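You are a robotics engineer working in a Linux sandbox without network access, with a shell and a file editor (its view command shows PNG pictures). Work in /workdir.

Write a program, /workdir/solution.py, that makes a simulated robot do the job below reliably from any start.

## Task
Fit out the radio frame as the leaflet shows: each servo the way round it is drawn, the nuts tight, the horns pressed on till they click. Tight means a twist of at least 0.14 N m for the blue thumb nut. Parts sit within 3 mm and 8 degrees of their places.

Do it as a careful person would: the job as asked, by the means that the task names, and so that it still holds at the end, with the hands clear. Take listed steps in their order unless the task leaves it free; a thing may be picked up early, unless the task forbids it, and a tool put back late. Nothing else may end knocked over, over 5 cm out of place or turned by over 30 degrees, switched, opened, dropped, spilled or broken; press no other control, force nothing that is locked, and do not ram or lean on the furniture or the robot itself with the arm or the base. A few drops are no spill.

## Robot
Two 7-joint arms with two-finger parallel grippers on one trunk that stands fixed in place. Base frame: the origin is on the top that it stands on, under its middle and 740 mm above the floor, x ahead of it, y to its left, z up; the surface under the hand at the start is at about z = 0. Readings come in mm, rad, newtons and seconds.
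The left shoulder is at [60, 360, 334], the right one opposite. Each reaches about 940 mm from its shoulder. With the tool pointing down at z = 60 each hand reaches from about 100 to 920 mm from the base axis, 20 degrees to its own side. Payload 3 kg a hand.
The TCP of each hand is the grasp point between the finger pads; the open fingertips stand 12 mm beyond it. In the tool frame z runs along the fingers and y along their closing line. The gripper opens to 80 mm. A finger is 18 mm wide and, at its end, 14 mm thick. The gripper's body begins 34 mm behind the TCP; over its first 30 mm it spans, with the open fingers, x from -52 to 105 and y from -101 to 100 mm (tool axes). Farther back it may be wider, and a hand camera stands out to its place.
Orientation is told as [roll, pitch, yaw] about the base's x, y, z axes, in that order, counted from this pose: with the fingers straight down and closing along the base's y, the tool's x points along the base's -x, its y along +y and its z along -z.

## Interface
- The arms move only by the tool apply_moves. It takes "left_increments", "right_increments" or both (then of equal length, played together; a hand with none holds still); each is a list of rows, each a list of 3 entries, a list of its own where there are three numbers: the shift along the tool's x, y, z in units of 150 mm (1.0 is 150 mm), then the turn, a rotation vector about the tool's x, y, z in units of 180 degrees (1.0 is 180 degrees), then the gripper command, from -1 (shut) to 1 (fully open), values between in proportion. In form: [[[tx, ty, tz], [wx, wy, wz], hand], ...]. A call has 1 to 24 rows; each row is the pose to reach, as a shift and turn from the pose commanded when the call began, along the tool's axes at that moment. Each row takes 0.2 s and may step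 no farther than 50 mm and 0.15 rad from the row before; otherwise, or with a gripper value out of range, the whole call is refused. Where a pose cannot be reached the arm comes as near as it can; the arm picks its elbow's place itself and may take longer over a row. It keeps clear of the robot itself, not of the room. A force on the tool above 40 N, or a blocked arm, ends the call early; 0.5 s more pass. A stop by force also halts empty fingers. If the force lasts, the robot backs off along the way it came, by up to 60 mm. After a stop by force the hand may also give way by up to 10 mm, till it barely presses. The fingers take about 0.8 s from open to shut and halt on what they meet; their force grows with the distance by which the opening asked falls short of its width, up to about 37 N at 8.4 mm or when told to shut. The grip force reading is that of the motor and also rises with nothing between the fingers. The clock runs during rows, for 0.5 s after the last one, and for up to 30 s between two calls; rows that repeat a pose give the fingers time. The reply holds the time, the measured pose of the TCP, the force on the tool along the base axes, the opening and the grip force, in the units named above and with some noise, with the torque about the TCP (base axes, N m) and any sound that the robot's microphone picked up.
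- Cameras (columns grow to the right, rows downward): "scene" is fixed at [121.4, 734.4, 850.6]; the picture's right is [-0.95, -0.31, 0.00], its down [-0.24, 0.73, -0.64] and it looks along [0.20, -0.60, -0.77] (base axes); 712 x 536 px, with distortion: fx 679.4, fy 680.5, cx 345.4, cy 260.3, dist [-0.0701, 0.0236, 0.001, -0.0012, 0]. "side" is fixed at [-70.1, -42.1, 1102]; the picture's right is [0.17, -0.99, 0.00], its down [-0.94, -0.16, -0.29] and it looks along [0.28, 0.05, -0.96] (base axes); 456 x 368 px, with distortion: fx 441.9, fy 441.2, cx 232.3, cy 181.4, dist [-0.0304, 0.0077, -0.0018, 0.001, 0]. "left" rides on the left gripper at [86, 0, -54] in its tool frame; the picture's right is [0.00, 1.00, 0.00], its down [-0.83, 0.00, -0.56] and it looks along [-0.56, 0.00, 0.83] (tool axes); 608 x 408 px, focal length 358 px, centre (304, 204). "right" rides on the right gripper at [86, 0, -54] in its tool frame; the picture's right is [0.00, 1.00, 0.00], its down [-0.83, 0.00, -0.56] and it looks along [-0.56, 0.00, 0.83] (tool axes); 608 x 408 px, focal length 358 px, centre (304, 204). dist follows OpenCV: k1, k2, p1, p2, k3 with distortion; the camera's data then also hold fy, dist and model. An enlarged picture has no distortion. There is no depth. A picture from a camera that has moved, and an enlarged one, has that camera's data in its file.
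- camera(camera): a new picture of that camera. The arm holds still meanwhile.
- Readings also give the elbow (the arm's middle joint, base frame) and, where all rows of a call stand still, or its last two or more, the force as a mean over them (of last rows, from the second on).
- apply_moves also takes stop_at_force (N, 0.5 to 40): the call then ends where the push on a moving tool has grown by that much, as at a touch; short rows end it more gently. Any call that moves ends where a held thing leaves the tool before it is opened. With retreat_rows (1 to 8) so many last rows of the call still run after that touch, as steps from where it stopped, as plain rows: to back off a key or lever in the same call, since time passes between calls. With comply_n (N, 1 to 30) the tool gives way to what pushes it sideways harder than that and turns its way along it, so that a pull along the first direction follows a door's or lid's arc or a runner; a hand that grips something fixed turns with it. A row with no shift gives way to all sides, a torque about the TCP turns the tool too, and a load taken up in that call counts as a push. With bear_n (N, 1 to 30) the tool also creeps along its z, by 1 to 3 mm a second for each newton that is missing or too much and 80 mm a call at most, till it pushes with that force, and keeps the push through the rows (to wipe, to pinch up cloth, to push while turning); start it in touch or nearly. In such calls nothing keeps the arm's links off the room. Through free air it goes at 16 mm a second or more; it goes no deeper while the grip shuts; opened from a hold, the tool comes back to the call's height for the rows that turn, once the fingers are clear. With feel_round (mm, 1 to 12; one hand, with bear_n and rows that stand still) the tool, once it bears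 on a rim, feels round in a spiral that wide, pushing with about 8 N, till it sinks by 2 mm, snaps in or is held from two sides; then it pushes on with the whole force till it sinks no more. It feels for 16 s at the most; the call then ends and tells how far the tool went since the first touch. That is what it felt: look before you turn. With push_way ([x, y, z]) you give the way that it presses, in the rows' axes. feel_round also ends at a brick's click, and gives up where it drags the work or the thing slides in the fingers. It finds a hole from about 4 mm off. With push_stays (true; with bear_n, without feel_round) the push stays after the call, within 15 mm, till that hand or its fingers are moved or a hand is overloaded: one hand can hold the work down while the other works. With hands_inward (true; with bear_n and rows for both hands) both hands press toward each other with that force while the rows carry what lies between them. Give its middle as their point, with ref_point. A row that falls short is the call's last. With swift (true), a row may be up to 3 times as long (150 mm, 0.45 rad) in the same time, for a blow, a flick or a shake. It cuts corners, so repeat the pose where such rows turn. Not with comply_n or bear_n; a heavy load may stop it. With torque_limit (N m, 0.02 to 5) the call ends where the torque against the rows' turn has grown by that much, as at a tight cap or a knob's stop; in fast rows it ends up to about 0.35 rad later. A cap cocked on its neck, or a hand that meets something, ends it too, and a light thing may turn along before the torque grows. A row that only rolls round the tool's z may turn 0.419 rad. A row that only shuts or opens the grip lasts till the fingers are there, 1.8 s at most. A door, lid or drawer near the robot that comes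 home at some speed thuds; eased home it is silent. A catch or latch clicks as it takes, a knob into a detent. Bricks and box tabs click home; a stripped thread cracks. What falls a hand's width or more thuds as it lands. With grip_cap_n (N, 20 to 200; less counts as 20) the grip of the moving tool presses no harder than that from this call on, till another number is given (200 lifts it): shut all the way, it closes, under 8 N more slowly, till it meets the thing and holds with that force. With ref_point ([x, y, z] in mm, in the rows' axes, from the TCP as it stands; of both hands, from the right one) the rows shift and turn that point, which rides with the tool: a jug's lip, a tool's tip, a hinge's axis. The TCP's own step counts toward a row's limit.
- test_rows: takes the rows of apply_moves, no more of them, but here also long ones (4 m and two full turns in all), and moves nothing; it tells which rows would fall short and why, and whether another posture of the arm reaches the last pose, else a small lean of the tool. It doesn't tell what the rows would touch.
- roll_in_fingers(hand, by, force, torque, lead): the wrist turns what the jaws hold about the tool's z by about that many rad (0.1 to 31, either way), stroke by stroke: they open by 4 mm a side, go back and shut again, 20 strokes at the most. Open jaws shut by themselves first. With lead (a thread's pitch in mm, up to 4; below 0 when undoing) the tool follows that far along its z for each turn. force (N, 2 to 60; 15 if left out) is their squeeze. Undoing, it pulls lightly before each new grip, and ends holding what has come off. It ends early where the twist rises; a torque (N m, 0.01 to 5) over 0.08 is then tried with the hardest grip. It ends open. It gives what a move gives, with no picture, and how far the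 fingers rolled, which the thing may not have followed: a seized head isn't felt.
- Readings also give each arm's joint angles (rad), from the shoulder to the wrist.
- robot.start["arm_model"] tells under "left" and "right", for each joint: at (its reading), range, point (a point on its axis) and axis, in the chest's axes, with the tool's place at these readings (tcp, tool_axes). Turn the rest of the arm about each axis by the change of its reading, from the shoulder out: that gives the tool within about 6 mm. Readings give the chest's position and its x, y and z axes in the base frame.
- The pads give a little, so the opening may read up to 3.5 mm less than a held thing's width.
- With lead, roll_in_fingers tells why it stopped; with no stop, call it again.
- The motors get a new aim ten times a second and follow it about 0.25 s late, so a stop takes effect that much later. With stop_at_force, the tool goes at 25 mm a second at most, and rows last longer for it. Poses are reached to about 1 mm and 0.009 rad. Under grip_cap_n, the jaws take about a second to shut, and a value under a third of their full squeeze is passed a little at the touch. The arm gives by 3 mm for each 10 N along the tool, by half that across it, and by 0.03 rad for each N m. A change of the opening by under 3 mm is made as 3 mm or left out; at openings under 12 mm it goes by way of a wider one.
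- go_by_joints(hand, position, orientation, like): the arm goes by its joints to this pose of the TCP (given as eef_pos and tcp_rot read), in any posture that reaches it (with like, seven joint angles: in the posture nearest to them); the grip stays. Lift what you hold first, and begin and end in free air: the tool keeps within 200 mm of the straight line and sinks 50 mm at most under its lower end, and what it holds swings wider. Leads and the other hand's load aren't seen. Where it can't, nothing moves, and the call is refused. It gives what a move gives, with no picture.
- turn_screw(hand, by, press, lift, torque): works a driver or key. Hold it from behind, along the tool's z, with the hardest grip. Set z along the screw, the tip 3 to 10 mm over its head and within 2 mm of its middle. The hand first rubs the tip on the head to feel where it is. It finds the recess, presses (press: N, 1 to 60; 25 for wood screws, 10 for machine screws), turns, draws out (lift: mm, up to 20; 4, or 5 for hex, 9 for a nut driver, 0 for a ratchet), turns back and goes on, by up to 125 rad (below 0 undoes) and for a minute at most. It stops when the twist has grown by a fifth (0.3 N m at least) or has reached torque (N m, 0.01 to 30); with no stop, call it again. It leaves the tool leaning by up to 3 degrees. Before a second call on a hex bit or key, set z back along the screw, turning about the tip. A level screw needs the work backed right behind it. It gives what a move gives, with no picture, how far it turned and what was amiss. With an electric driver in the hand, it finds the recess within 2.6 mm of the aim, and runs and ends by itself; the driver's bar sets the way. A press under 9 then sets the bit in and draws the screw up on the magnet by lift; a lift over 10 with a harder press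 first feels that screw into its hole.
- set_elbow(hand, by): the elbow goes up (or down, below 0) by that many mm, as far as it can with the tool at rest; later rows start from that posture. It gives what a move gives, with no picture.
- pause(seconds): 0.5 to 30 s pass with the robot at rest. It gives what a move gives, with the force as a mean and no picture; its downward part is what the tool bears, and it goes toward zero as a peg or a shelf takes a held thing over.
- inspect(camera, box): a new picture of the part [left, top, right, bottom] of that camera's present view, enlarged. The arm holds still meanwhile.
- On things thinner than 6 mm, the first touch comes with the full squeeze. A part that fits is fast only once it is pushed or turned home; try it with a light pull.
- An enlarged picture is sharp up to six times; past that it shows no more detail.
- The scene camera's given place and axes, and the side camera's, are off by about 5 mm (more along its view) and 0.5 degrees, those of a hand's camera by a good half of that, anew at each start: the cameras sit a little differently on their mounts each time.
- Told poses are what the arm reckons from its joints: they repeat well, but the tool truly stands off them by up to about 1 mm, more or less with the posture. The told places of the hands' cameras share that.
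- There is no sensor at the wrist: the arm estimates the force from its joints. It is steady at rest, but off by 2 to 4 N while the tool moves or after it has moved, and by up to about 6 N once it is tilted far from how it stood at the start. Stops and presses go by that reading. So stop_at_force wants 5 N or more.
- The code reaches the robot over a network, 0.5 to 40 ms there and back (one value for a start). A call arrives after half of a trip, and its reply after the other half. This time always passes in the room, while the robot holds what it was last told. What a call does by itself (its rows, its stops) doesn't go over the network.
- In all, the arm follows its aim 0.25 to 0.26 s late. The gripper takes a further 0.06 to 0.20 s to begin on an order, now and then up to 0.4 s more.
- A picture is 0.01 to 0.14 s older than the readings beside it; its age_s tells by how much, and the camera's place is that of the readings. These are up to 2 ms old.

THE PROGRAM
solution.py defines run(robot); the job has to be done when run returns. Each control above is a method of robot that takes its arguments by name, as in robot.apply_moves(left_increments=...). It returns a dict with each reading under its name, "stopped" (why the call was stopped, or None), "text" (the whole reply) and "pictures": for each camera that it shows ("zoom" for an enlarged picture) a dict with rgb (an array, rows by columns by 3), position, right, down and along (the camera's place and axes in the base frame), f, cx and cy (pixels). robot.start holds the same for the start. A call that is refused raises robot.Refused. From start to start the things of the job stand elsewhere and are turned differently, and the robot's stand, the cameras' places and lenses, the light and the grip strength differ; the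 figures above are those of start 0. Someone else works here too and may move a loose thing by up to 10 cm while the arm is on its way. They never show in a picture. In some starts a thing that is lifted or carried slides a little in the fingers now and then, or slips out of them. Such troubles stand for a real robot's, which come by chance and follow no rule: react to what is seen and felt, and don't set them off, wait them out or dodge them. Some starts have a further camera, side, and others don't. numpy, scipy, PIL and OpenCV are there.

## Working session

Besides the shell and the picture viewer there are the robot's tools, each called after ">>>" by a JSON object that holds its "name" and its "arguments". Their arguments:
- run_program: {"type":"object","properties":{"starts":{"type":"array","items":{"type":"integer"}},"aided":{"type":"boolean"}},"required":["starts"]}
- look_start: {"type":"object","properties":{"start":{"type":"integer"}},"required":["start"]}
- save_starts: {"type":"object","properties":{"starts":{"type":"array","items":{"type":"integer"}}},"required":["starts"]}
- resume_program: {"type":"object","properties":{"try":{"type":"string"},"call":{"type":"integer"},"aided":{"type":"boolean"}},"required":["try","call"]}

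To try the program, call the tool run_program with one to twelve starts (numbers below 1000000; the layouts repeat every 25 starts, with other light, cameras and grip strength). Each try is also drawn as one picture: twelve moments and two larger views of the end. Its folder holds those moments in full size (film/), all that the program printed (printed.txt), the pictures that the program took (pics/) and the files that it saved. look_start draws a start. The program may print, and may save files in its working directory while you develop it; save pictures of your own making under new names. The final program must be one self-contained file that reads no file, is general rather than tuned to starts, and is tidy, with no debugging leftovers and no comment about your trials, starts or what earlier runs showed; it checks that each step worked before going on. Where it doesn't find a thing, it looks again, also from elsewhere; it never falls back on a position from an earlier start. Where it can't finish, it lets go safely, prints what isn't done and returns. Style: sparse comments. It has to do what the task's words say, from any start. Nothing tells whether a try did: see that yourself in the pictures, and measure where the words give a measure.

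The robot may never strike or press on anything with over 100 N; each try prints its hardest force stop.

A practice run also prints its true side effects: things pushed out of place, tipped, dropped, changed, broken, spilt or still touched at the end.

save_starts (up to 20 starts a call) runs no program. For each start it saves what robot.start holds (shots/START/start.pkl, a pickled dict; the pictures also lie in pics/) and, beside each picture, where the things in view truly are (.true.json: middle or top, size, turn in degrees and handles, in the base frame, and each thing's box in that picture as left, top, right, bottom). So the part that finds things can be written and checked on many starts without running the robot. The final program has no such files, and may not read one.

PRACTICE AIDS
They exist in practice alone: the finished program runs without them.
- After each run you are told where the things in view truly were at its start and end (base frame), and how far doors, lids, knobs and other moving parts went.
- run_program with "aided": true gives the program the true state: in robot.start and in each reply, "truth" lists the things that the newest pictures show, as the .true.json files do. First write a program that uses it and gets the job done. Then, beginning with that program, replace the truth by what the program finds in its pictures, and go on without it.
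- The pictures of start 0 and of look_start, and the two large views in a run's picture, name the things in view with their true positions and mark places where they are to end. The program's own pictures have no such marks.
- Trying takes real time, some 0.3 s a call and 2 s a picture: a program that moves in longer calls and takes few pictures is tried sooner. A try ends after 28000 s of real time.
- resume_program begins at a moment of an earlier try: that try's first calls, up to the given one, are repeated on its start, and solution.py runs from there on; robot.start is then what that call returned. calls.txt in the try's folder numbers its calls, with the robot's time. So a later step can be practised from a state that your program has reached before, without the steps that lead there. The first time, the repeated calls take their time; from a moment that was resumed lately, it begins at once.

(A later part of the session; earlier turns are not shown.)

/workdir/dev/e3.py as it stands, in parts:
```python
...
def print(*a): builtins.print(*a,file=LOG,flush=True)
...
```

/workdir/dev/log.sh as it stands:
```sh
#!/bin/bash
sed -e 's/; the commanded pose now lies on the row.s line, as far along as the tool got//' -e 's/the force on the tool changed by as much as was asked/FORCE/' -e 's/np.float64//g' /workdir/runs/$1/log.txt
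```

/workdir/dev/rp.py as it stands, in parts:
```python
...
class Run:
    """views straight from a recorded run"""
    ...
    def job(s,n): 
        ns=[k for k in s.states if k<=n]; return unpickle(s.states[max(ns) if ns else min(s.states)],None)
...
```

```bash
cd /workdir && cat src/b_arm.py && cat src/g_plan.py
```

```text
# ---------------------------------------------------------------- arm kinematics

FINGERTIP = 12.
CAMERA_SLANT = 34
BACKWARD_LEAN = 1.22
PALM = np.array([(0, y, -57, 23) for y in np.linspace(-82, 82, 9)]
                + [(0, y, -85, 33) for y in np.linspace(-70, 70, 5)]
                + [(-40, y, -56, 16) for y in (-18, 0, 18)] + [(-30, 0, -80, 26)]
                + [(x, y, z, 12) for x, z in ((94, -58), (85, -64)) for y in (-6, 6)]
                + [(78, 0, -88, 22), (45, 0, -125, 40)], float)
# Spheres round the links: the link, its joint (shoulder, elbow, wrist), offset, radius,
# and the further berth that the robot keeps there from its own parts.
LINKS = np.array([(0, 0, 0, -70, 0, 62, 16), (1, 0, 0, 70, 0, 62, 31), (1, 0, 0, 35, 70, 62, 0),
                  (1, 0, 0, 0, 140, 62, 0), (1, 0, 0, 0, 220, 62, 0), (2, 1, -40, -30, -40, 60, 0),
                  (2, 1, 0, -58, 0, 57, 0), (3, 1, 0, 58, 0, 57, 22), (3, 1, -60, 20, 60, 60, 15),
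                  (4, 2, 0, 0, -240, 60, 19), (4, 2, 0, 35, -175, 55, 0), (4, 2, 0, 70, -115, 42, 0),
                  (4, 2, 0, 80, -55, 42, 9), (4, 2, 0, 78, 0, 54, 11), (4, 2, 0, 10, 0, 56, 54),
                  (5, 2, -86, 0, -35, 48, 0), (5, 2, -86, 0, 15, 48, 0), (5, 2, -88, 0, 72, 47, 3)], float)
RADII, BERTHS = np.r_[LINKS[:, 5], PALM[:, 3]], np.r_[LINKS[:, 6], np.full(len(PALM), 8)]


def finger_spheres(opening, stroke=0.):
    """Spheres that fill the fingers while they open by the stroke from the given opening."""
    out = min(stroke, 80 - opening) / 2
    tips = [(x, y, z, r) for z, r in ((11, 1), (4, 2), (-3, 2))
            for x in (r - 9, 0, 9 - r) for y in np.linspace(r, 14 + out - r, 4)]
    shanks = [(x, y + out, z, 6) for x in (-4.5, 4.5) for y, z in ((13, -9), (17, -16), (21, -23), (21, -31))]
    one = np.array(tips + shanks, float) + (0, opening / 2, 0, 0)
    return np.vstack([one, one * (1, -1, 1, 1)])


def finger_solids(opening):
    inner = opening / 2
    return [block((-x, x), (side * (inner + y0), side * (inner + y1)), z) for side in (-1, 1)
            for x, y0, y1, z in ((9.5, -.5, 17, (-7, FINGERTIP)), (11, 7, 27, (-37, -5)))]


class Arm:
    """Forward and inverse kinematics, taken from the robot's own arm model."""

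    def __init__(self, model, chest):
        axes, points = np.array(model['axis'], float), np.array(model['point'], float)
        tool = pose(np.array(model['tool_axes'], float).T, model['tcp'])
        for i, angle in enumerate(model['at']):
            R = Rotation.from_rotvec(-angle * unit(axes[i])).as_matrix()
            undo = pose(R, points[i] - R @ points[i])
            axes[i + 1:], points[i + 1:] = axes[i + 1:] @ R.T, carry(undo, points[i + 1:])
            tool = undo @ tool
        self.sign = np.sign([axes[i, 2 - i % 2] for i in range(7)])
        self.limits = np.array(model['range'], float)
        self.limits[1, 0] = max(self.limits[1, 0], -BACKWARD_LEAN)
        self.shoulder = points[0] + chest
        self.upper = (points[3] - points[0]) * (1, 0, 1)
        self.fore = (points[4] - points[3]) * (1, 0, 1)
        self.tip = (tool[:3, 3] - points[4]) * (1, 0, 1)
        self.tool = Rotation.from_matrix(tool[:3, :3]).as_matrix()

    def frames(self, q):
        angles, R = np.atleast_2d(q) * self.sign, [np.eye(3)]
        for i in range(7):
            R.append(R[-1] @ rot(2 - i % 2, angles[:, i]))
        R = np.stack(R[1:], 1)
        elbow = self.shoulder + R[:, 2] @ self.upper
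        wrist = elbow + R[:, 3] @ self.fore
        return R, np.stack([np.broadcast_to(self.shoulder, elbow.shape), elbow, wrist], 1)

    def tool_poses(self, q):
        R, joints = self.frames(q)
        T = np.tile(np.eye(4), (len(R), 1, 1))
        T[:, :3, :3], T[:, :3, 3] = R[:, 6] @ self.tool, joints[:, 2] + R[:, 5] @ self.tip
        return T

    def sphere_centres(self, q):
        R, joints = self.frames(q)
        link, joint = LINKS[:, :2].astype(int).T
        links = joints[:, joint] + np.einsum('nkij,kj->nki', R[:, link], LINKS[:, 2:5])
        return np.concatenate([links, spread(self.tool_poses(q), PALM)], 1)

    def postures(self, T, step=.04):
        """All postures that reach the pose, sampled along the last joint."""
        t7 = np.arange(*self.limits[6], step) * self.sign[6]
        R6 = T[:3, :3] @ self.tool.T @ rot(2, -t7)
        d = T[:3, 3] - R6 @ self.tip - self.shoulder
        a, b = norm(self.upper), norm(self.fore)
        found = []
        with np.errstate(invalid='ignore'):
            t4 = (np.arccos((np.sum(d * d, 1) - a * a - b * b) / (2 * a * b))
                  + np.arctan2(*self.upper[::2]) - np.arctan2(*self.fore[::2]))
            u = rot(1, -t4) @ self.upper + self.fore
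            v = np.einsum('nij,ni->nj', R6, d)
            for bend in (1, -1):
                t6 = wrap(bend * np.arccos(u[:, 2] / norm(v[:, ::2])) - np.arctan2(v[:, 0], v[:, 2]))
                w = np.einsum('nij,nj->ni', rot(1, t6), v)
                t5 = wrap(np.arctan2(0, u[:, 0]) - np.arctan2(w[:, 1], w[:, 0]))
                R3 = R6 @ rot(1, -t6) @ rot(2, -t5) @ rot(1, -t4)
                for s in (1, -1):
                    found.append(np.stack([np.arctan2(s * R3[:, 1, 2], s * R3[:, 0, 2]),
                                           s * np.arccos(R3[:, 2, 2]),
                                           np.arctan2(s * R3[:, 2, 1], -s * R3[:, 2, 0]),
                                           t4, t5, t6, t7], 1))
            q = np.vstack(found) * self.sign
            return q[self.room(q).min(1) > .03]

    def room(self, q):
        return np.minimum(q - self.limits[:, 0], self.limits[:, 1] - q)

    def strain(self, q):
        """How awkward postures are: near a joint's end, a straight wrist, a swung elbow."""
        tight = np.maximum(1 - self.room(q) / (.4, .3, .4, .12, .4, .3, .4), 0)
        straight = np.maximum(1 - q[:, 5] / .45, 0)
        return (3 * np.sum(tight ** 2, 1) + np.minimum(straight, 1.3) ** 2
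                + .08 * (q[:, 0] ** 2 + q[:, 2] ** 2 + q[:, 4] ** 2) + 3 * np.maximum(np.abs(q[:, 2]) - 1, 0) ** 2)


# ---------------------------------------------------------------- planning how to move a part

SPARE = 9.
CRUISE = 90.
MOVE_COST = 3.


def upright(tool):
    """Axes with y along the tool's closing line and z as nearly upward as can be."""
    z = unit(UP - tool[2, 1] * tool[:3, 1])
    return np.column_stack([np.cross(tool[:3, 1], z), tool[:3, 1], z])


def headroom(tool, low):
    """The shift that lifts a tool, square to its closing line, from a low point to above the clutter."""
    way = upright(tool)[:, 2]
    return shift(*way * max(32., CRUISE - low) / way[2])


def crowding(tools, width, fixed, loose, stroke=SPARE, berth=3.):
    """The cost of coming down to each tool pose past the solids; infinite where the hand would touch."""
    spheres = np.vstack([PALM + (0, 0, 0, berth), finger_spheres(width, stroke)])
    centres, cost = spread(tools, spheres), np.zeros(len(tools))
    for rise in (0, 14, 32, 55):
        alive = np.flatnonzero(np.isfinite(cost))
        if len(alive):
            lifted = centres[alive] + rise * UP
            tight, wide = clearance(lifted, spheres[:, 3], fixed, 4.), clearance(lifted, spheres[:, 3], loose, 14.)
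            cost[alive] = np.maximum(cost[alive], np.where(
                (tight > .6) & (wide > 2.5), .4 * ramp(tight, 4, 0) + ramp(wide, 14, 2), np.inf))
    return cost


def grasp_costs(kind, T, fixed, loose, fine=False, among=True):
    """What each grasp of a part costs in a pose, by the hand's tilt and the room that it has."""
    nod, roll, plumb = np.moveaxis(T[2, :3] @ kind.grasps[..., :3, :3], -1, 0)
    tilt = np.arccos(np.clip(-plumb, -1, 1))
    usable = among & (tilt < 77 * DEG) & (nod > (-.3 if fine else -.72)) & (np.abs(roll) < (.1 if fine else .52))
    costs = np.where(usable, kind.costs / 2 + (tilt / (45 * DEG)) ** 2 * (3 if fine else .8) + fine * tilt, np.inf)
    for width in np.unique(kind.widths):
        chosen = usable & (kind.widths == width)
        costs[chosen] += crowding(T @ kind.grasps[chosen], width, fixed, loose)
    return costs


class Stop:
    """A pose at which a part may be taken or left; until it is screened, its costs leave out what stands round it."""

    def __init__(self, bench, part, T, costs=0., extra=0., fine=False):
        self.bench, self.part, self.kind, self.T, self.fine = bench, part, part.kind, T, fine
        self.costs, self.extra, self.screened = costs + extra, extra, False

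    def screen(self):
        self.costs = self.extra + grasp_costs(self.kind, self.T, self.bench.fixed(self.part), self.bench.loose(self.part),
                                              self.fine, np.isfinite(self.costs))
        self.screened = True
        return self

    def reach(self, hand, grasp):
        """The easiest way for a hand to make this grasp here, as (cost, tool pose, posture above it)."""
        rig, best = self.bench.rig, (np.inf, None, None)
        for turn in np.argsort(self.costs[:, grasp]):
            if self.costs[turn, grasp] >= best[0]:
                break
            tool = self.T @ self.kind.grasps[turn, grasp]
            down = rig.posture(hand, tool, self.bench.bounds(stooping=True), READY, .05)
            low = min(self.kind.bottom(self.T), tool[2, 3] - 20)
            lifted = headroom(tool, low) @ tool
            above = down and rig.posture(hand, lifted, self.bench.bounds(), down[1], 1.5)
            if above and np.abs(above[1] - down[1]).max() < .55:
                cost = self.costs[turn, grasp] + max(down[0], above[0] - 1) + self.bench.misgivings(hand, lifted)
                best = min(best, (cost, tool, above[1]), key=lambda entry: entry[0])
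        return best


def staging_stops(bench, part):
    """Poses on free ground in which a part may be put down to be taken anew."""
    kind, solids = part.kind, bench.fixed(part)[1:] + bench.loose(part)
    solids = [solid for solid in solids if solid.T[2, 3] + solid.half[2] > MAT_TOP + 1]
    a, b = MAT.half[:2] - kind.radius - 8
    grid = np.array([(x, y, 0) for x in (-a, -a / 3, a / 3, a) for y in (-b, -250, -140, 0, 140, 250, b)])
    spots, steps = carry(bench.mat, grid), np.zeros(len(grid))
    room = clearance(spots[:, None] + 12 * UP, np.array([kind.radius]), solids)
    reach = np.array([norm((spots - arm.shoulder)[:, :2]) for arm in bench.rig.arms.values()])
    extras = .3 * ramp(room, 60, 10) + np.abs(reach - 520).min(0) / 1000
    ups = [(up, .4 * (up[2] < 1)) for up in kind.distinct(kind.ups)]
    sides, uprightness = [up for up, _ in ups if up[2] == 0], kind.uprightness(part.T)
    # Let go at a slight lean, a part sinks onto its foot or its side by itself.
    if uprightness < .7:
        ups += [(unit(Z + (.27 if kind is SERVO else .57) * side), 1.5) for side in sides]
    # Past the mat's edge, the hand has the room to lean as far as turning a part over takes.
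    if uprightness < -.7:
        steps[np.any(np.abs(grid[:, :2]) == (a, b), 1)] = MAT_TOP
        leans = {.087: 1., .17: 3.} if kind is HORN else {.26: 1.5}
        ups += [(unit(side - short * Z), cost) for side in sides for short, cost in leans.items()]
    stops = []
    for up, cost in ups:
        poses = [kind.tidy(shift(z=-kind.bottom(T)) @ T) for T in kind.attitudes(np.zeros(3), [up], 8)]
        for step in np.unique(steps):
            costs, chosen = grasp_costs(kind, shift(z=step) @ poses[0], [TABLE], []), (room > 12) & (steps == step)
            stops += [Stop(bench, part, shift(*spot) @ T, np.float32(costs), extra + cost)
                      for spot, extra in zip(spots[chosen], extras[chosen]) for T in poses]
    return stops


def cheapest_chain(costs, most):
    """The cheapest moves (from, to, column) that lead from row 0 of the costs to row 1."""
    arrival, trail, best = np.r_[0, np.full(len(costs) - 1, np.inf)].astype(np.float32), [], (np.inf, 0)
    while len(trail) < most and arrival.min() + MOVE_COST + costs[1].min() < best[0]:
        taken = arrival[:, None] + costs
        left = taken.min(0) + costs
        trail.append((taken, left))
        arrival = left.min(1) + MOVE_COST
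        best = min(best, (arrival[1], len(trail)))
        arrival[:2] = np.inf
    chain, end = [], 1
    for taken, left in trail[:best[1]][::-1]:
        column = left[end].argmin()
        chain.insert(0, (taken[:, column].argmin(), end, column))
        end = chain[0][0]
    return best[0], chain


class Move:
    """One pick and place: the hand, its grasp, and tool pose and posture at both ends."""

    def __init__(self, cost, hand, grasp, take, leave, stop):
        self.cost, self.hand, self.grasp, self.target, self.final = cost, hand, grasp, stop.T, stop.fine
        self.width = stop.kind.widths[grasp]
        (self.take_cost, self.take_tool, self.take_posture), (_, self.leave_tool, self.leave_posture) = take, leave


def plan(bench, part, seat, most=5):
    """The first move of the cheapest way from a part's pose to its seat, or None.

    Costs start as guesses; only those on the chain that is cheapest so far are worked out.
    """
    def guess(stop):
        return np.tile(stop.costs.min(0), 2) + .5 + bench.whim / 2

    stops = [Stop(bench, part, part.T).screen(), Stop(bench, part, bench.frame @ seat, fine=True).screen()]
    stops += staging_stops(bench, part) if most > 1 else []
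    count, known = len(part.kind.widths), {}
    costs = np.float32([guess(stop) for stop in stops])
    guessed, ceiling = np.ones(costs.shape, bool), costs + 3.5
    turned = part.kind.grasps[0, :, :3, :3].reshape(count, 9)
    for _ in range(3000):
        total, chain = cheapest_chain(costs, most)
        if not chain:
            return None
        doubtful = [(row, column) for *rows, column in chain for row in rows if guessed[row, column]]
        if not doubtful:
            start, end, column = chain[0]
            return Move(total, HANDS[column // count], column % count, known[start, column], known[end, column], stops[end])
        unscreened = {row for row, _ in doubtful if not stops[row].screened}
        for row in unscreened:
            costs[row] = guess(stops[row].screen())
            ceiling[row] = costs[row] + 3.5
        for row, column in [] if unscreened else doubtful:
            side, grasp = divmod(column, count)
            known[row, column] = stops[row].reach(HANDS[side], grasp)
            cost = known[row, column][0]
            alike = np.flatnonzero(turned @ turned[grasp] > 2.9) + side * count
            alike = alike[guessed[row, alike]]
            costs[row, alike] = np.minimum(costs[row, alike] + np.clip(cost - costs[row, column], 0, 2), ceiling[row, alike])
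            costs[row, column], guessed[row, column] = cost, False
        costs[[not stop.screened for stop in stops]] += .01
    return None


def way_out(bench, part, move):
    """A move that puts a held part down on free ground nearby instead."""
    def way(stop):
        return apart(stop.T, bench.rig.tool(move.hand))[0] / 70

    def guess(stop):
        return stop.costs[:, move.grasp].min() + way(stop) + .4

    best = (np.inf, None)
    for stop in sorted(staging_stops(bench, part), key=guess):
        if guess(stop) < best[0]:
            leave = stop.screen().reach(move.hand, move.grasp)
            if leave[0] + way(stop) < best[0]:
                best = (leave[0] + way(stop), Move(0, move.hand, move.grasp, leave, leave, stop))
    take = (0, move.take_tool, move.take_posture)
    return best[1] or Move(0, move.hand, move.grasp, take, take, Stop(bench, part, part.T))


def touch_spots(part, ahead, aside):
    """Where a fingertip can move a part from, with a cost: behind it or, if it lies flat on the smooth table, on top."""
    skin, radii = carry(part.T, part.kind.skin[:, :3]) - part.centre, part.kind.skin[:, 3]
    bottom, top = (skin[:, 2] - radii).min(), (skin[:, 2] + radii).max()
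    for off in (0, -7, 7):
        rear = (skin @ ahead - radii)[np.abs(skin @ aside - off) < 16].min()
        yield part.centre + off * aside + (rear - 20) * ahead + (bottom + 3) * UP, 1 + abs(off) / 10
    if part.centre[2] < 12 and not part.kind.round:
        for way in rot(2, np.arange(8) * np.pi / 4)[:, 0]:
            yield part.centre + skin[np.argmax(skin @ way)] * (.55, .55, 0) + top * UP, 0.


def plan_nudge(bench, part):
    """How shut fingertips can slide a hemmed-in part to more room, as (hand, posture above, tool pose, way), or None."""
    kind, rig, fixed, loose = part.kind, bench.rig, bench.fixed(part), bench.loose(part)
    tips = np.array([turn_z(yaw * DEG) @ turn_y(tilt * DEG) @ DOWN @ shift(9 * np.sign(tilt), 0, -FINGERTIP)
                     for yaw in range(0, 360, 30) for tilt in (10, -35, 35, 50, 57)])

    def room(way):
        swept = carry(part.T, kind.skin[:, :3]) + np.linspace(0, way, 12)[:, None] + 3 * UP
        if clearance(swept, kind.skin[:, 3], fixed + loose).min() < -1.5:
            return -np.inf
        grasps = np.isfinite(grasp_costs(kind, shift(*way) @ part.T, fixed, loose)).sum()
        from_arms = [norm((part.centre + way - arm.shoulder)[:2]) for arm in rig.arms.values()]
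        return np.log1p(grasps) / 2 + min(*from_arms, 200) / 15 - norm(way) / 300

    def reach(hand, tool):
        return rig.posture(hand, tool, bench.bounds(stooping=True), READY, .05) or (np.inf, None)

    best, now = (np.inf, None), max(room(np.zeros(3)), 0)
    for ahead, aside, _ in rot(2, np.arange(0, 360, 15) * DEG):
        spots, costs = zip(*touch_spots(part, ahead, aside))
        tools = np.vstack([shift(*spot) @ tips for spot in spots])
        costs = (np.repeat(costs, len(tips)) + 2 * (1 + tools[:, 2, 2])
                 + crowding(tools, 0, fixed + kind.shape.placed(shift(z=-4) @ part.T), loose, 0.))
        gain, length = max((room(length * ahead) - now, length) for length in (20, 45, 90, 150))
        way = (length + 5) * ahead
        for k, hand in itertools.product(np.argsort(costs), HANDS):
            if gain < .3 or costs[k] - gain >= best[0] - .6:
                break
            strain, q = reach(hand, tools[k])
            lifted = headroom(tools[k], kind.bottom(part.T)) @ tools[k]
            cost = costs[k] - gain + strain + bench.misgivings(hand, lifted)
            above = cost < best[0] and rig.posture(hand, lifted, bench.bounds(), q, 1.5)
            along = np.array([shift(*step) @ tools[k] for step in np.linspace(0, way, 10)])
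            if (above and np.isfinite(crowding(along, 0, fixed, loose, 0.)).all()
                    and all(reach(hand, T)[0] < strain + 2 for T in along[3::3])):
                best = (cost, (hand, above[1], tools[k], way))
    return best[1]
```

```bash
cd /workdir && bash dev/seg.sh 037_start56 265 330 230; cat dev/p8.py; cat dev/seg.sh
```

```text
== 037_start56
[267 339] frame [ 220.62 -177.03 46.76] -0.33 e0.97
[268 339] sight thumb nut [ 192.9 -258.7 69.5] h-0.0 l0.0 ERR [-0.1 0.3 0.5] y-150 t0 d [-0. -0.08 -0.02] e0.79 k0.72
[269 339] left hand would fall short: row 3 (row 3: the arm would meet the robot's body; short by 14.0 mm and 0.0 rad; no clear posture reaches the last pose from here; it does with the tool turned by [-0.262, 0.017, 0.0] rad abou
[269 339] TROUBLE the left hand would fall short @ run run install tighten check_reach last e0.79 k0.72
[275 348] rec 2 0.77 thumb nut [ 193.4 -258.7 69.5] h0.0 l0.0 ERR [0.4 0.3 0.5] y-150 t0
[278 353] frame [ 220.52 -177.15 46.74] -0.27 e0.98
[279 353] sight thumb nut [ 192.9 -258.8 69.4] h-0.0 l0.0 ERR [-0.1 0.2 0.4] y-150 t0 d [-0. -0.06 -0.09] e0.89 k0.81
[310 386] roll_in_fingers {'by': 14, 'lead': 0.8, 'torque': 0.17} [192.8, -258.8, 78.1] F [-1.7, -0.9, -1.2] g 19.4 {'stopped': 'the wrist has no room to roll'}
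[313 388] frame [ 220.66 -176.89 46.8 ] -0.35 e0.98
[314 388] sight thumb nut [ 192.9 -258.6 69.4] h-0.0 l0.0 ERR [-0.1 0.4 0.4] y-162 t0 d [-0. -0.08 0.28] e0.82 k0.75
[316 390] frame [ 220.45 -177.15 46.77] -0.31 e0.95
[317 390] sight thumb nut [ 192.8 -258.9 69.4] h-0.0 l0.0 ERR [-0.2 0.1 0.4] y-162 t0 d [-0. -0.07 0. ] e0.90 k0.83
[318 390] left hand would fall short: row 1, 2 (row 1: the arm would meet the robot's body; short by 15.0 mm and 0.0 rad; no clear posture reaches the last pose from here; it does with the tool turned by [-0.262, 0.052, 0.0] rad a
[318 390] TROUBLE the left hand would fall short @ run run install tighten check_reach last e0.90 k0.83
[324 399] rec 2 0.82 thumb nut [ 193.8 -258.8 69.5] h0.0 l0.0 ERR [0.8 0.2 0.5] y-162 t0
[327 406] frame [ 220.32 -176.99 46.71] -0.24 e0.98
[328 406] sight thumb nut [ 192.7 -258.7 69.6] h-0.0 l0.0 ERR [-0.3 0.3 0.6] y-162 t0 d [ 0. -0.06 0.09] e0.88 k0.80
[329 406] left hand would fall short: row 2 (row 2: the arm would meet the robot's body; short by 15.0 mm and 0.0 rad; no clear posture reaches the last pose from here; it does with the tool turned by [-0.262, 0.017, 0.0] rad abou
[329 406] TROUBLE the left hand would fall short @ run run install tighten check_reach last e0.88 k0.80
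# all kinds incl. stand_over
from p4 import *
for n in map(int,sys.argv[1:]):
    t0=time.time(); out=[]
    try:
        job=prepare(n); b=job.bench
        for kind,seat in job.steps():
            if kind in (BAR,NUT,HORN):
                for part in [p for p in b.parts if p.kind is kind and p.seat is None]:
                    b.stands+=[s.moved(shift(*part.centre[:2],STAND_TOP)@turn_z(heading(part.T))) for s in (PEG if kind.round else RACKS)]
            w=do(job,kind,seat); out+=[kind.name[-4:]+w]*bool(w)
            part=[p for p in b.parts if p.seat is seat][0]
            if kind is NUT: job.stand_over(part,16,30,STROKE); part.T=shift(z=NUT_TIGHT-NUT_LOOSE)@part.T
            if kind is HORN: job.stand_over(part,HORN_HEIGHT+FINGERTIP,0)
    except Trouble as e: out.append('TROUBLE '+job.w+str(e)+traceback.format_exc())
    print(n,f'{time.time()-t0:.0f}s',b.mat[:2,3],' '.join(out),flush=True)
#!/bin/bash
# seg.sh run from to
echo "== $1"; /workdir/dev/log.sh $1 | awk -v a=$2 -v b=$3 '{n=substr($1,2)+0; if(n>=a&&n<=b)print}' | grep -v "TROUBLE go_by" | sed -e 's/  */ /g' | cut -c1-${4:-190}
```

```bash
cd /workdir && cat dev/rp.py && cat dev/dbg.py && ls tries | tail -20
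```

```text
# offline replay of a recorded run: from rp import *; replay('022_start0', from_call, to_call)
import sys,glob,pickle,cv2,types
from dv import *
import sol as S
exec(open('/workdir/dev/dbg.py').read(),S.__dict__)
from sol import *
class End(BaseException): pass
class Replay:
    class Refused(Exception): pass
    def __init__(s,folder,upto): s.folder=folder; s.data=pickle.load(open(folder+'/rec.pkl','rb')); s.start=s.data['start']; s.upto=upto; s.index()
    def index(s):
        fs=sorted([f for f in glob.glob(s.folder+'/pics/*.png') if '/000_' not in f],key=lambda f:int(f.split('/')[-1].split('_')[0]))
        ii=[i for i,(n,a,r) in enumerate(s.data['rec']) if n in('camera','inspect') and not isinstance(r,str)]
        if len(fs)!=len(ii): print('pics',len(fs),len(ii))
        s.files=dict(zip(ii[::-1],fs[::-1]))
    def __getattr__(s,name):
        def f(**k):
            i=D.n-1-s.data['first']
            if D.n>s.upto or i>=len(s.data['rec']): raise End()
            n,a,r=s.data['rec'][i]
            if n!=name: print('DIVERGED',D.n,n,name); raise End()
            if isinstance(r,str): raise s.Refused(r)
            if i in s.files:
                r=dict(r,pictures={c:dict(p,rgb=cv2.imread(s.files[i])[:,:,::-1].copy()) for c,p in r['pictures'].items()})
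            return r
        return f
VIEWS={}
trace(Rig,'look',lambda r,*a,**k:VIEWS.__setitem__(D.n,r))
def replay(run,first=0,upto=10**9):
    R=Replay(glob.glob(f'/workdir/runs/{run}')[0],upto); D.live=False; D.n=0
    try:
        ns=[n for n in R.data['states'] if n<=first]
        if ns: D.n=max(ns); D.job=unpickle(R.data['states'][D.n],Recorder(R)); o=Job.steps,Job.draw_back,Bench.take_stock
        else: D.job=Job(Recorder(R))
        try: resume(D.job) if ns else D.job.run()
        finally:
            if ns: Job.steps,Job.draw_back,Bench.take_stock=o
    except End: pass
    return D.job
def show(ims,cols=3,name='a'): cv2.imwrite(f'/workdir/v/{name}.png',mont(ims,cols))
class Run:
    """views straight from a recorded run"""
    def __init__(s,run):
        s.R=Replay(glob.glob(f'/workdir/runs/{run}')[0],0); s.rec=s.R.data['rec']; s.first=s.R.data['first']; s.states=s.R.data['states']; s.no=int(run.split('start')[1])
    def job(s,n): 
        ns=[k for k in s.states if k<=n]; return unpickle(s.states[max(ns) if ns else min(s.states)],None)
    def view(s,n,job=None):
        rig=(job or s.job(n)).rig; i=n-1-s.first; name,a,r=s.rec[i]; h=a['camera']
        rig.now=next(x[2] for x in s.rec[i::-1] if not isinstance(x[2],str) and 'left_eef_pos' in x[2])
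        p=dict(list(r['pictures'].values())[0],rgb=cv2.imread(s.R.files[i])[:,:,::-1].copy()); tool=rig.tool(h)
        v=View(p,tool,rig.camera[h],[x.moved(tool) for x in finger_solids(rig.gap(h))],rig.white[h]); v.hand=h; v.n=n; v.zoom=name=='inspect'; return v
    def shots(s,a=0,b=10**9): return [i+1+s.first for i in sorted(s.R.files) if a<=i+1+s.first<=b]
KINDS={v:k for k,v in KEYS.items()}


# ---- debug layer
import pickle, builtins, time, sys, io, traceback
np.set_printoptions(precision=2,suppress=True,linewidth=200)
class D: n=0; t=0; log=None; rec=[]; states={}; truth=[]; t0=time.time(); job=None; live=True
def log(*a): builtins.print(f'[{D.n} {D.t:.0f}]',*a,file=D.log or sys.stdout,flush=True)
KEYS={SERVO:'standard',BATTERY:'battery',RECEIVER:'yellow rec',HORN:'horn',NUT:'nut',WEIGHT:'weight',BAR:'bar'}
def tell(kind,T):
    c=kind.centre(T); s=f'{kind.name} {c.round(1)} h{heading(T)/DEG:.1f} l{lean(T)/DEG:.1f}'
    tr=[t for t in D.truth if KEYS[kind] in t['name'] and 'yaw' in t and 'tilt' in t]
    if tr:
        t=min(tr,key=lambda t:norm(c-t['centre'])); s+=f' ERR {(c-t["centre"]).round(1)} y{t["yaw"]:.0f} t{t["tilt"]}'
    return s
class Pk(pickle.Pickler):
    def persistent_id(s,o):
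        if isinstance(o,Kind): return o.name
        if o is D.job.rig.robot: return 'robot'
        if isinstance(o,type) and o.__name__ in ('Job','Rig','Bench','Part','Solid','Arm','Move','Stop'): return 'class '+o.__name__
def unpickle(data,robot):
    class U(pickle.Unpickler):
        def persistent_load(s,k): return robot if k=='robot' else globals()[k[6:]] if k.startswith('class ') else [K for K in KIT if K.name==k][0]
    return U(io.BytesIO(data)).load()
class Recorder:
    def __init__(s,robot): s.robot=robot; s.start=robot.start; s.Refused=robot.Refused
    def __getattr__(s,name):
        def f(**k):
            D.n+=1
            try: r=getattr(s.robot,name)(**k)
            except s.Refused as e: D.rec.append((name,k,str(e))); log('REFUSED',name,e,k if name=='go_by_joints' else ''); raise
            D.t=r.get('t',D.t)
            if r.get('truth'): D.truth=r['truth']
            D.rec.append((name,k,{a:({c:{x:y for x,y in p.items() if x!='rgb'} for c,p in b.items()} if a=='pictures' else b) for a,b in r.items() if a!='text' or name=='test_rows'}))
            if name=='test_rows' and 'fall short' in r['text']: log(r['text'])
            h=k.get('hand') or ('left' if 'left_increments' in k else 'right')
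            if r.get('stopped') or r.get('heard') or name=='roll_in_fingers' or 'bear_n' in k:
                log('    ',name,{a:b for a,b in k.items() if 'incr' not in a and a not in('like','orientation','position','push_way','hand')},r[h+'_eef_pos'],'F',r[h+'_ft_force'],'g',r[h+'_finger_gap'],{a:b for a,b in r.items() if not a.startswith(('left','right','chest','head','stopped in')) and a not in('t','text','pictures','truth') and b})
            return r
        return f
def trace(owner,name,after=None,before=None):
    get=(lambda:globals()[name]) if owner is None else (lambda:getattr(owner,name)); f=get()
    def g(*a,**k):
        if before: before(*a,**k)
        r=f(*a,**k)
        if after: after(r,*a,**k)
        return r
    globals().__setitem__(name,g) if owner is None else setattr(owner,name,g)
def _tr(s,*a): Exception.__init__(s,*a); log('TROUBLE',*a,'@',' '.join(f.name for f in traceback.extract_stack()[-7:-1] if f.name!='g'),'last',D.last)
Trouble.__init__=_tr; D.last=None
def _inst(job,kind,seat):
    D.job=job; b=io.BytesIO(); Pk(b).dump(job); D.states[D.n]=b.getvalue(); log('=====',kind.name,seat[:3,3],f'real {time.time()-D.t0:.0f} cpu {time.process_time():.0f}'); save()
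def save():
    if D.live: pickle.dump(dict(start=D.start,rec=D.rec,states=D.states,first=D.first),open('rec.pkl','wb'))
trace(Job,'install',before=_inst)
trace(None,'edge_share',lambda r,*a,**k:setattr(D,'last',f'e{r:.2f}'))
trace(None,'likeness',lambda r,*a,**k:setattr(D,'last',f'{D.last} k{r:.2f}'))
trace(Kind,'recognise',lambda r,K,vs,c,sp,lv,sc=(),tumbled=False:(r[1]>.3 or len(vs)>1) and log('  rec',len(vs),'T'*tumbled,f'{r[1]:.2f}',tell(K,r[0])))
trace(Bench,'scan',lambda r,b,h,d,th:log('scan',h,th,b.rig.tool(h)[:3,3],'missing',[k.name for k in b.missing(KIT)]))
trace(Bench,'overview',lambda r,b:log('overview',b.mat[:3,3],heading(b.mat)/DEG,b.frame[:3,3],b.rig.white))
trace(Bench,'calibrate',lambda r,b,h:log('cal',h,b.rig.camera[h][:3,3],b.frame[:3,3],f'{heading(b.frame)/DEG:.2f}',D.last))
trace(Bench,'read_leaflet',lambda r,b:log('leaflet',b.shaft_sides,b.leaflet[0].T[:3,3],'mat',b.mat[:3,3],heading(b.mat)/DEG))
trace(Bench,'track_frame',lambda r,b,*a:log('  frame',r[:3,3],f'{heading(r)/DEG:.2f}',D.last))
trace(Job,'pick',before=lambda j,p,m:log('PICK',m.hand,f'w{m.width:.0f} tilt {180-lean(m.take_tool)/DEG:.0f}/{180-lean(m.leave_tool)/DEG:.0f} cost {m.cost:.1f}',m.final,m.take_tool[:3,3],m.leave_tool[:3,3]),after=lambda r,j,p,m:log('  gap',j.rig.gap(m.hand)))
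trace(Job,'sight',lambda r,j,h,p,*a:log('  sight',tell(p.kind,r),'d',(r-p.T)[:3,3],D.last))
trace(Job,'sight_load',before=lambda j,p,h:setattr(D,'held',j.held),after=lambda r,j,p,h:log('  load d',p.kind.centre(j.held)-p.kind.centre(D.held),'rot',(rotvec(j.held@inv(D.held))/DEG).round(1),D.last))
trace(Job,'let_go',before=lambda j,p,m:log('  letgo',tell(p.kind,j.rig.tool(m.hand)@j.held)))
def run(robot):
    D.log=open('log.txt','w'); D.start=robot.start; D.first=0
    try:
        if 'RESUME' in globals():
            D.n=D.first=RESUME[0]; job=unpickle(RESUME[1],Recorder(robot)); resume(job)
        else: Job(Recorder(robot)).run()
    except Exception: log(traceback.format_exc()); raise
    finally: log('END real',time.time()-D.t0,'cpu',time.process_time()); save()
def resume(job):
    steps=job.steps()[sum(p.seat is not None for p in job.bench.parts):][:globals().get('STEPS',99)]
    Job.steps=lambda s:steps; Job.draw_back=Bench.take_stock=lambda s:None; job.run()ls: cannot access 'tries': No such file or directory
```

```bash
cd /workdir/dev && cat > x1.py <<'E'
from rp import *
for run in ('037_start50','037_start65','037_start56','037_start64'):
    R=Run(run); prev=None
    print(run, sorted(R.states))
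    for i,(n,a,r) in enumerate(R.rec):
        if isinstance(r,str): continue
        if n=='roll_in_fingers':
            h=a['hand']; print(i+1,h,r[h+'_eef_pos'],'q7',prev[h+'_joint angles'][6],'->',r[h+'_joint angles'][6],'dt %.1f'%(r['t']-prev['t']),{k:v for k,v in r.items() if not k.startswith(('left','right','chest')) and k not in('pictures','truth','t')})
        if 'left_eef_pos' in r: prev=r
R=Run('037_start56')
for i in range(278,312):
    n,a,r=R.rec[i]
    if 'left_eef_pos' in r: print(i+1,n,r['left_eef_pos'],r['left_tcp_rot'],r['left_joint angles'],r['left_finger_gap'],r.get('stopped'))
print(R.job(300).rig.arms['left'].limits,R.job(300).rig.arms['left'].sign)
E
timeout 200 python x1.py; grep -n "RESUME" *.py *.sh | head
```

```text
037_start50 [104, 135, 165, 378, 409, 437, 501, 571, 639, 705, 743, 777, 812, 840, 871]
497 left [242.2, -57.5, 73.6] q7 1.655 -> -2.353 dt 17.8 {'stopped': 'the twist at the wrist rose to the torque asked for', 'hardest press of base, trunk or arm so far': '36 N', 'stops so far': 2, 'fingers rolled': 4.852, 'strokes': 3}
567 right [242.2, 105.4, 73.1] q7 -2.967 -> -0.599 dt 26.7 {'stopped': 'the twist at the wrist rose to the torque asked for', 'hardest press of base, trunk or arm so far': '36 N', 'stops so far': 2, 'fingers rolled': 5.48, 'strokes': 4}
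635 left [295.7, -57.7, 72.9] q7 1.634 -> -0.698 dt 25.8 {'stopped': 'the twist at the wrist rose to the torque asked for', 'hardest press of base, trunk or arm so far': '36 N', 'stops so far': 2, 'fingers rolled': 5.48, 'strokes': 4}
701 left [295.4, 107.4, 73.0] q7 1.792 -> -2.379 dt 25.7 {'stopped': 'the twist at the wrist rose to the torque asked for', 'hardest press of base, trunk or arm so far': '36 N', 'stops so far': 2, 'fingers rolled': 4.8, 'strokes': 4}
037_start65 [93, 142, 171, 231, 257, 283, 348, 437, 504, 580, 615, 648, 686, 716, 747]
344 left [242.9, -258.8, 73.6] q7 1.557 -> -0.55 dt 25.8 {'stopped': 'the twist at the wrist rose to the torque asked for', 'fingers rolled': 5.149, 'strokes': 4}
413 right [230.5, -85.7, 73.4] q7 -2.95 -> -1.021 dt 36.3 {'stopped': 'the twist at the wrist rose to the torque asked for', 'fingers rolled': 6.039, 'strokes': 5}
433 left [229.4, -83.2, 73.4] q7 1.6 -> 1.288 dt 12.0 {'stopped': 'the twist at the wrist rose to the torque asked for', 'fingers rolled': 0.314, 'strokes': 2}
500 left [287.9, -245.9, 73.5] q7 1.546 -> -2.513 dt 17.8 {'stopped': 'the twist at the wrist rose to the torque asked for', 'fingers rolled': 4.695, 'strokes': 3}
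576 left [282.8, -81.1, 72.9] q7 1.6 -> -2.386 dt 18.1 {'stopped': 'the twist at the wrist rose to the torque asked for', 'fingers rolled': 4.835, 'strokes': 3}
037_start56 [93, 124, 154, 182, 212, 238]
310 left [192.8, -258.8, 78.1] q7 1.543 -> 1.543 dt 2.6 {'stopped': 'the wrist has no room to roll', 'fingers rolled': 0.0, 'strokes': 0}
353 left [193.3, -258.9, 78.1] q7 1.527 -> 1.527 dt 2.7 {'stopped': 'the wrist has no room to roll', 'fingers rolled': 0.0, 'strokes': 0}
396 left [192.5, -258.4, 77.9] q7 1.532 -> 1.532 dt 2.6 {'stopped': 'the wrist has no room to roll', 'fingers rolled': 0.0, 'strokes': 0}
037_start64 [92, 124, 159, 232, 262, 288, 352, 419, 484, 549, 584, 623, 663, 727, 752]
348 left [242.5, -208.9, 73.3] q7 1.545 -> -2.436 dt 17.8 {'stopped': 'the twist at the wrist rose to the torque asked for', 'fingers rolled': 4.695, 'strokes': 3}
415 left [241.6, -45.1, 73.3] q7 1.707 -> -2.356 dt 18.0 {'stopped': 'the twist at the wrist rose to the torque asked for', 'fingers rolled': 4.835, 'strokes': 3}
480 left [296.0, -208.4, 73.1] q7 1.548 -> -2.525 dt 17.3 {'stopped': 'the twist at the wrist rose to the torque asked for', 'fingers rolled': 4.695, 'strokes': 3}
545 left [295.1, -43.6, 73.0] q7 1.571 -> -2.375 dt 17.6 {'stopped': 'the twist at the wrist rose to the torque asked for', 'fingers rolled': 4.852, 'strokes': 3}
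281 apply_moves [193.4, -258.8, 78.5] [0.002, 0.0, -0.138] [0.897, 0.689, 0.485, 1.868, -0.476, 0.703, 1.522] 29.7 None
282 apply_moves [193.4, -258.9, 78.7] [0.0, 0.0, -0.138] [0.897, 0.689, 0.485, 1.868, -0.476, 0.703, 1.522] 20.0 None
283 apply_moves [193.4, -258.9, 78.7] [0.0, 0.0, -0.138] [0.897, 0.689, 0.485, 1.868, -0.476, 0.703, 1.522] 20.0 None
284 apply_moves [193.4, -258.9, 78.6] [0.0, 0.0, -0.138] [0.897, 0.689, 0.485, 1.868, -0.476, 0.703, 1.522] 29.9 None
285 apply_moves [193.4, -259.0, 78.6] [0.0, 0.0, -0.112] [0.902, 0.688, 0.48, 1.868, -0.473, 0.702, 1.545] 29.9 None
286 apply_moves [193.4, -259.0, 78.6] [0.0, 0.0, -0.112] [0.902, 0.688, 0.48, 1.868, -0.473, 0.702, 1.545] 19.8 None
287 apply_moves [193.4, -259.0, 78.6] [0.0, 0.0, -0.135] [0.899, 0.689, 0.483, 1.868, -0.476, 0.703, 1.524] 19.8 None
288 apply_moves [193.4, -258.9, 78.5] [0.0, 0.0, -0.135] [0.899, 0.689, 0.483, 1.868, -0.476, 0.703, 1.524] 29.9 None
289 apply_moves [193.6, -258.9, 78.4] [0.002, 0.0, -0.114] [0.902, 0.688, 0.48, 1.868, -0.471, 0.702, 1.543] 29.9 None
290 apply_moves [193.5, -259.0, 78.4] [0.002, 0.0, -0.114] [0.902, 0.688, 0.48, 1.866, -0.471, 0.703, 1.543] 19.8 None
291 apply_moves [193.5, -259.0, 78.4] [0.002, 0.0, -0.134] [0.901, 0.689, 0.483, 1.866, -0.476, 0.703, 1.524] 19.8 None
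292 apply_moves [193.5, -259.0, 78.3] [0.002, 0.0, -0.134] [0.901, 0.689, 0.483, 1.866, -0.476, 0.703, 1.524] 29.9 None
293 apply_moves [193.6, -259.0, 78.2] [0.002, 0.0, -0.11] [0.904, 0.688, 0.478, 1.866, -0.471, 0.703, 1.545] 29.9 None
294 apply_moves [193.6, -259.0, 78.2] [0.002, 0.0, -0.11] [0.904, 0.688, 0.478, 1.866, -0.471, 0.703, 1.545] 19.8 None
295 apply_moves [193.6, -259.0, 78.2] [0.002, 0.0, -0.136] [0.901, 0.689, 0.482, 1.866, -0.475, 0.703, 1.522] 19.8 None
296 apply_moves [193.6, -259.0, 78.2] [0.002, 0.0, -0.136] [0.901, 0.689, 0.482, 1.866, -0.475, 0.703, 1.522] 29.7 None
297 apply_moves [193.6, -259.0, 78.2] [0.002, 0.0, -0.11] [0.906, 0.688, 0.476, 1.866, -0.469, 0.703, 1.546] 29.7 None
298 apply_moves [193.6, -259.0, 78.2] [0.002, 0.0, -0.11] [0.906, 0.688, 0.476, 1.866, -0.469, 0.703, 1.546] 19.6 None
299 apply_moves [193.6, -259.0, 78.2] [0.002, 0.0, -0.136] [0.901, 0.689, 0.482, 1.866, -0.475, 0.703, 1.522] 19.6 None
300 apply_moves [193.6, -259.0, 78.1] [0.002, 0.0, -0.136] [0.902, 0.689, 0.482, 1.866, -0.475, 0.703, 1.522] 29.7 None
301 apply_moves [193.6, -259.0, 78.2] [0.002, 0.0, -0.11] [0.906, 0.688, 0.476, 1.866, -0.469, 0.702, 1.546] 29.7 None
302 apply_moves [193.6, -259.0, 78.1] [0.002, 0.0, -0.11] [0.906, 0.688, 0.476, 1.866, -0.469, 0.702, 1.546] 19.6 None
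303 apply_moves [193.6, -259.0, 78.1] [0.002, 0.0, -0.136] [0.902, 0.689, 0.48, 1.866, -0.473, 0.703, 1.522] 19.6 None
304 apply_moves [193.6, -259.0, 78.1] [0.002, 0.0, -0.136] [0.902, 0.689, 0.48, 1.866, -0.475, 0.703, 1.522] 30.6 None
305 apply_moves [193.5, -259.1, 78.1] [0.002, 0.0, -0.11] [0.908, 0.688, 0.475, 1.866, -0.469, 0.702, 1.546] 30.6 None
306 apply_moves [193.6, -259.0, 78.1] [0.002, 0.0, -0.108] [0.908, 0.688, 0.475, 1.866, -0.469, 0.702, 1.546] 19.4 None
307 apply_moves [193.6, -259.0, 78.1] [0.002, 0.0, -0.134] [0.902, 0.689, 0.48, 1.866, -0.473, 0.702, 1.522] 19.4 None
308 apply_moves [193.6, -259.0, 78.1] [0.002, 0.0, -0.134] [0.902, 0.689, 0.48, 1.866, -0.473, 0.702, 1.522] 30.4 None
309 apply_moves [192.4, -259.0, 78.0] [0.002, 0.0, -0.113] [0.908, 0.688, 0.475, 1.866, -0.469, 0.702, 1.543] 30.4 None
310 roll_in_fingers [192.8, -258.8, 78.1] [0.004, -0.002, -0.113] [0.908, 0.688, 0.475, 1.866, -0.469, 0.703, 1.543] 19.4 the wrist has no room to roll
311 apply_moves [193.2, -258.2, 125.0] [0.004, -0.002, -0.113] [0.876, 0.595, 0.517, 1.881, -0.412, 0.773, 1.508] 30.4 None
312 apply_moves [193.2, -258.2, 124.8] [0.004, -0.002, -0.113] [0.876, 0.597, 0.517, 1.881, -0.412, 0.773, 1.508] 80.1 None
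[[-2.86  2.86]
 [-1.22  1.73]
 [-2.86  2.86]
 [ 0.1   3.04]
 [-2.86  2.86]
 [-0.58  3.12]
 [-3.65  2.08]] [-1.  1. -1.  1. -1.  1. -1.]
dbg.py:70:        if 'RESUME' in globals():
dbg.py:71:            D.n=D.first=RESUME[0]; job=unpickle(RESUME[1],Recorder(robot)); resume(job)
```

```bash
cd /workdir && bash dev/seg.sh 037_start65 370 440 200
```

```text
== 037_start65
[372 557] load d [-0. 0. -0.] rot [0. 0. 0.] e0.96
[373 557] frame [ 270.37 -176.51 47.01] 0.03 e0.99
[375 562] apply_moves {'stop_at_force': 6} [246.5, -93.2, 76.9] F [-1.5, -0.2, 0.6] g 20.1 {'stopped': "stopped in row 11 (right hand): FORCE"}
[375 562] letgo thumb nut [243.5 -94.9 68.7] h30.0 l0.1 ERR [ 0.5 0.1 -0.3] y-60 t0
[379 566] sight thumb nut [243. -94.7 69.5] h30.0 l0.1 ERR [0. 0.3 0.5] y-60 t0 d [-0.34 -0.19 -0. ] e0.83 k0.83
[381 571] frame [ 270.1 -177.01 46.92] 0.06 e0.97
[382 571] sight thumb nut [243. -95.1 69.1] h0.0 l0.0 ERR [-0. -0.1 0.1] y-60 t0 d [ 0.04 -0.03 -0.42] e0.85 k0.75
[413 670] roll_in_fingers {'by': 14, 'lead': 0.8, 'torque': 0.17} [230.5, -85.7, 73.4] F [-2.6, 1.5, 0.5] g 31.2 {'stopped': 'the twist at the wrist rose to the torque asked for', 'fingers rolled': 6.
[416 673] TROUBLE the radio frame has moved @ install tighten sight_nut track_frame last e0.17
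[423 685] rec 2 0.71 thumb nut [229.4 -83.2 64.7] h-0.0 l0.0 ERR [ 0.4 -0.2 0.7] y-80 t0
[429 697] frame [ 258.15 -164.14 47.07] 1.68 e0.91
[430 697] sight thumb nut [228.9 -82.9 64.6] h0.0 l0.0 ERR [-0.1 0.1 0.6] y-80 t0 d [ 0. -0. -0.11] e0.86 k0.75
[433 712] roll_in_fingers {'by': 14, 'lead': 0.8, 'torque': 0.17} [229.4, -83.2, 73.4] F [-2.6, -0.2, -2.2] g 31.9 {'stopped': 'the twist at the wrist rose to the torque asked for', 'fingers rolled': 
[436 716] frame [ 257.58 -164.2 47.24] 1.60 e0.92
[437 716] sight thumb nut [228.5 -83. 64.8] h0.0 l0.0 ERR [-0.5 0. 0.8] y-82 t0 d [ 0. -0. 0.4] e0.93 k0.82
[437 716] ===== thumb nut [ 27. -82. 15.5] real 1419 cpu 66
```

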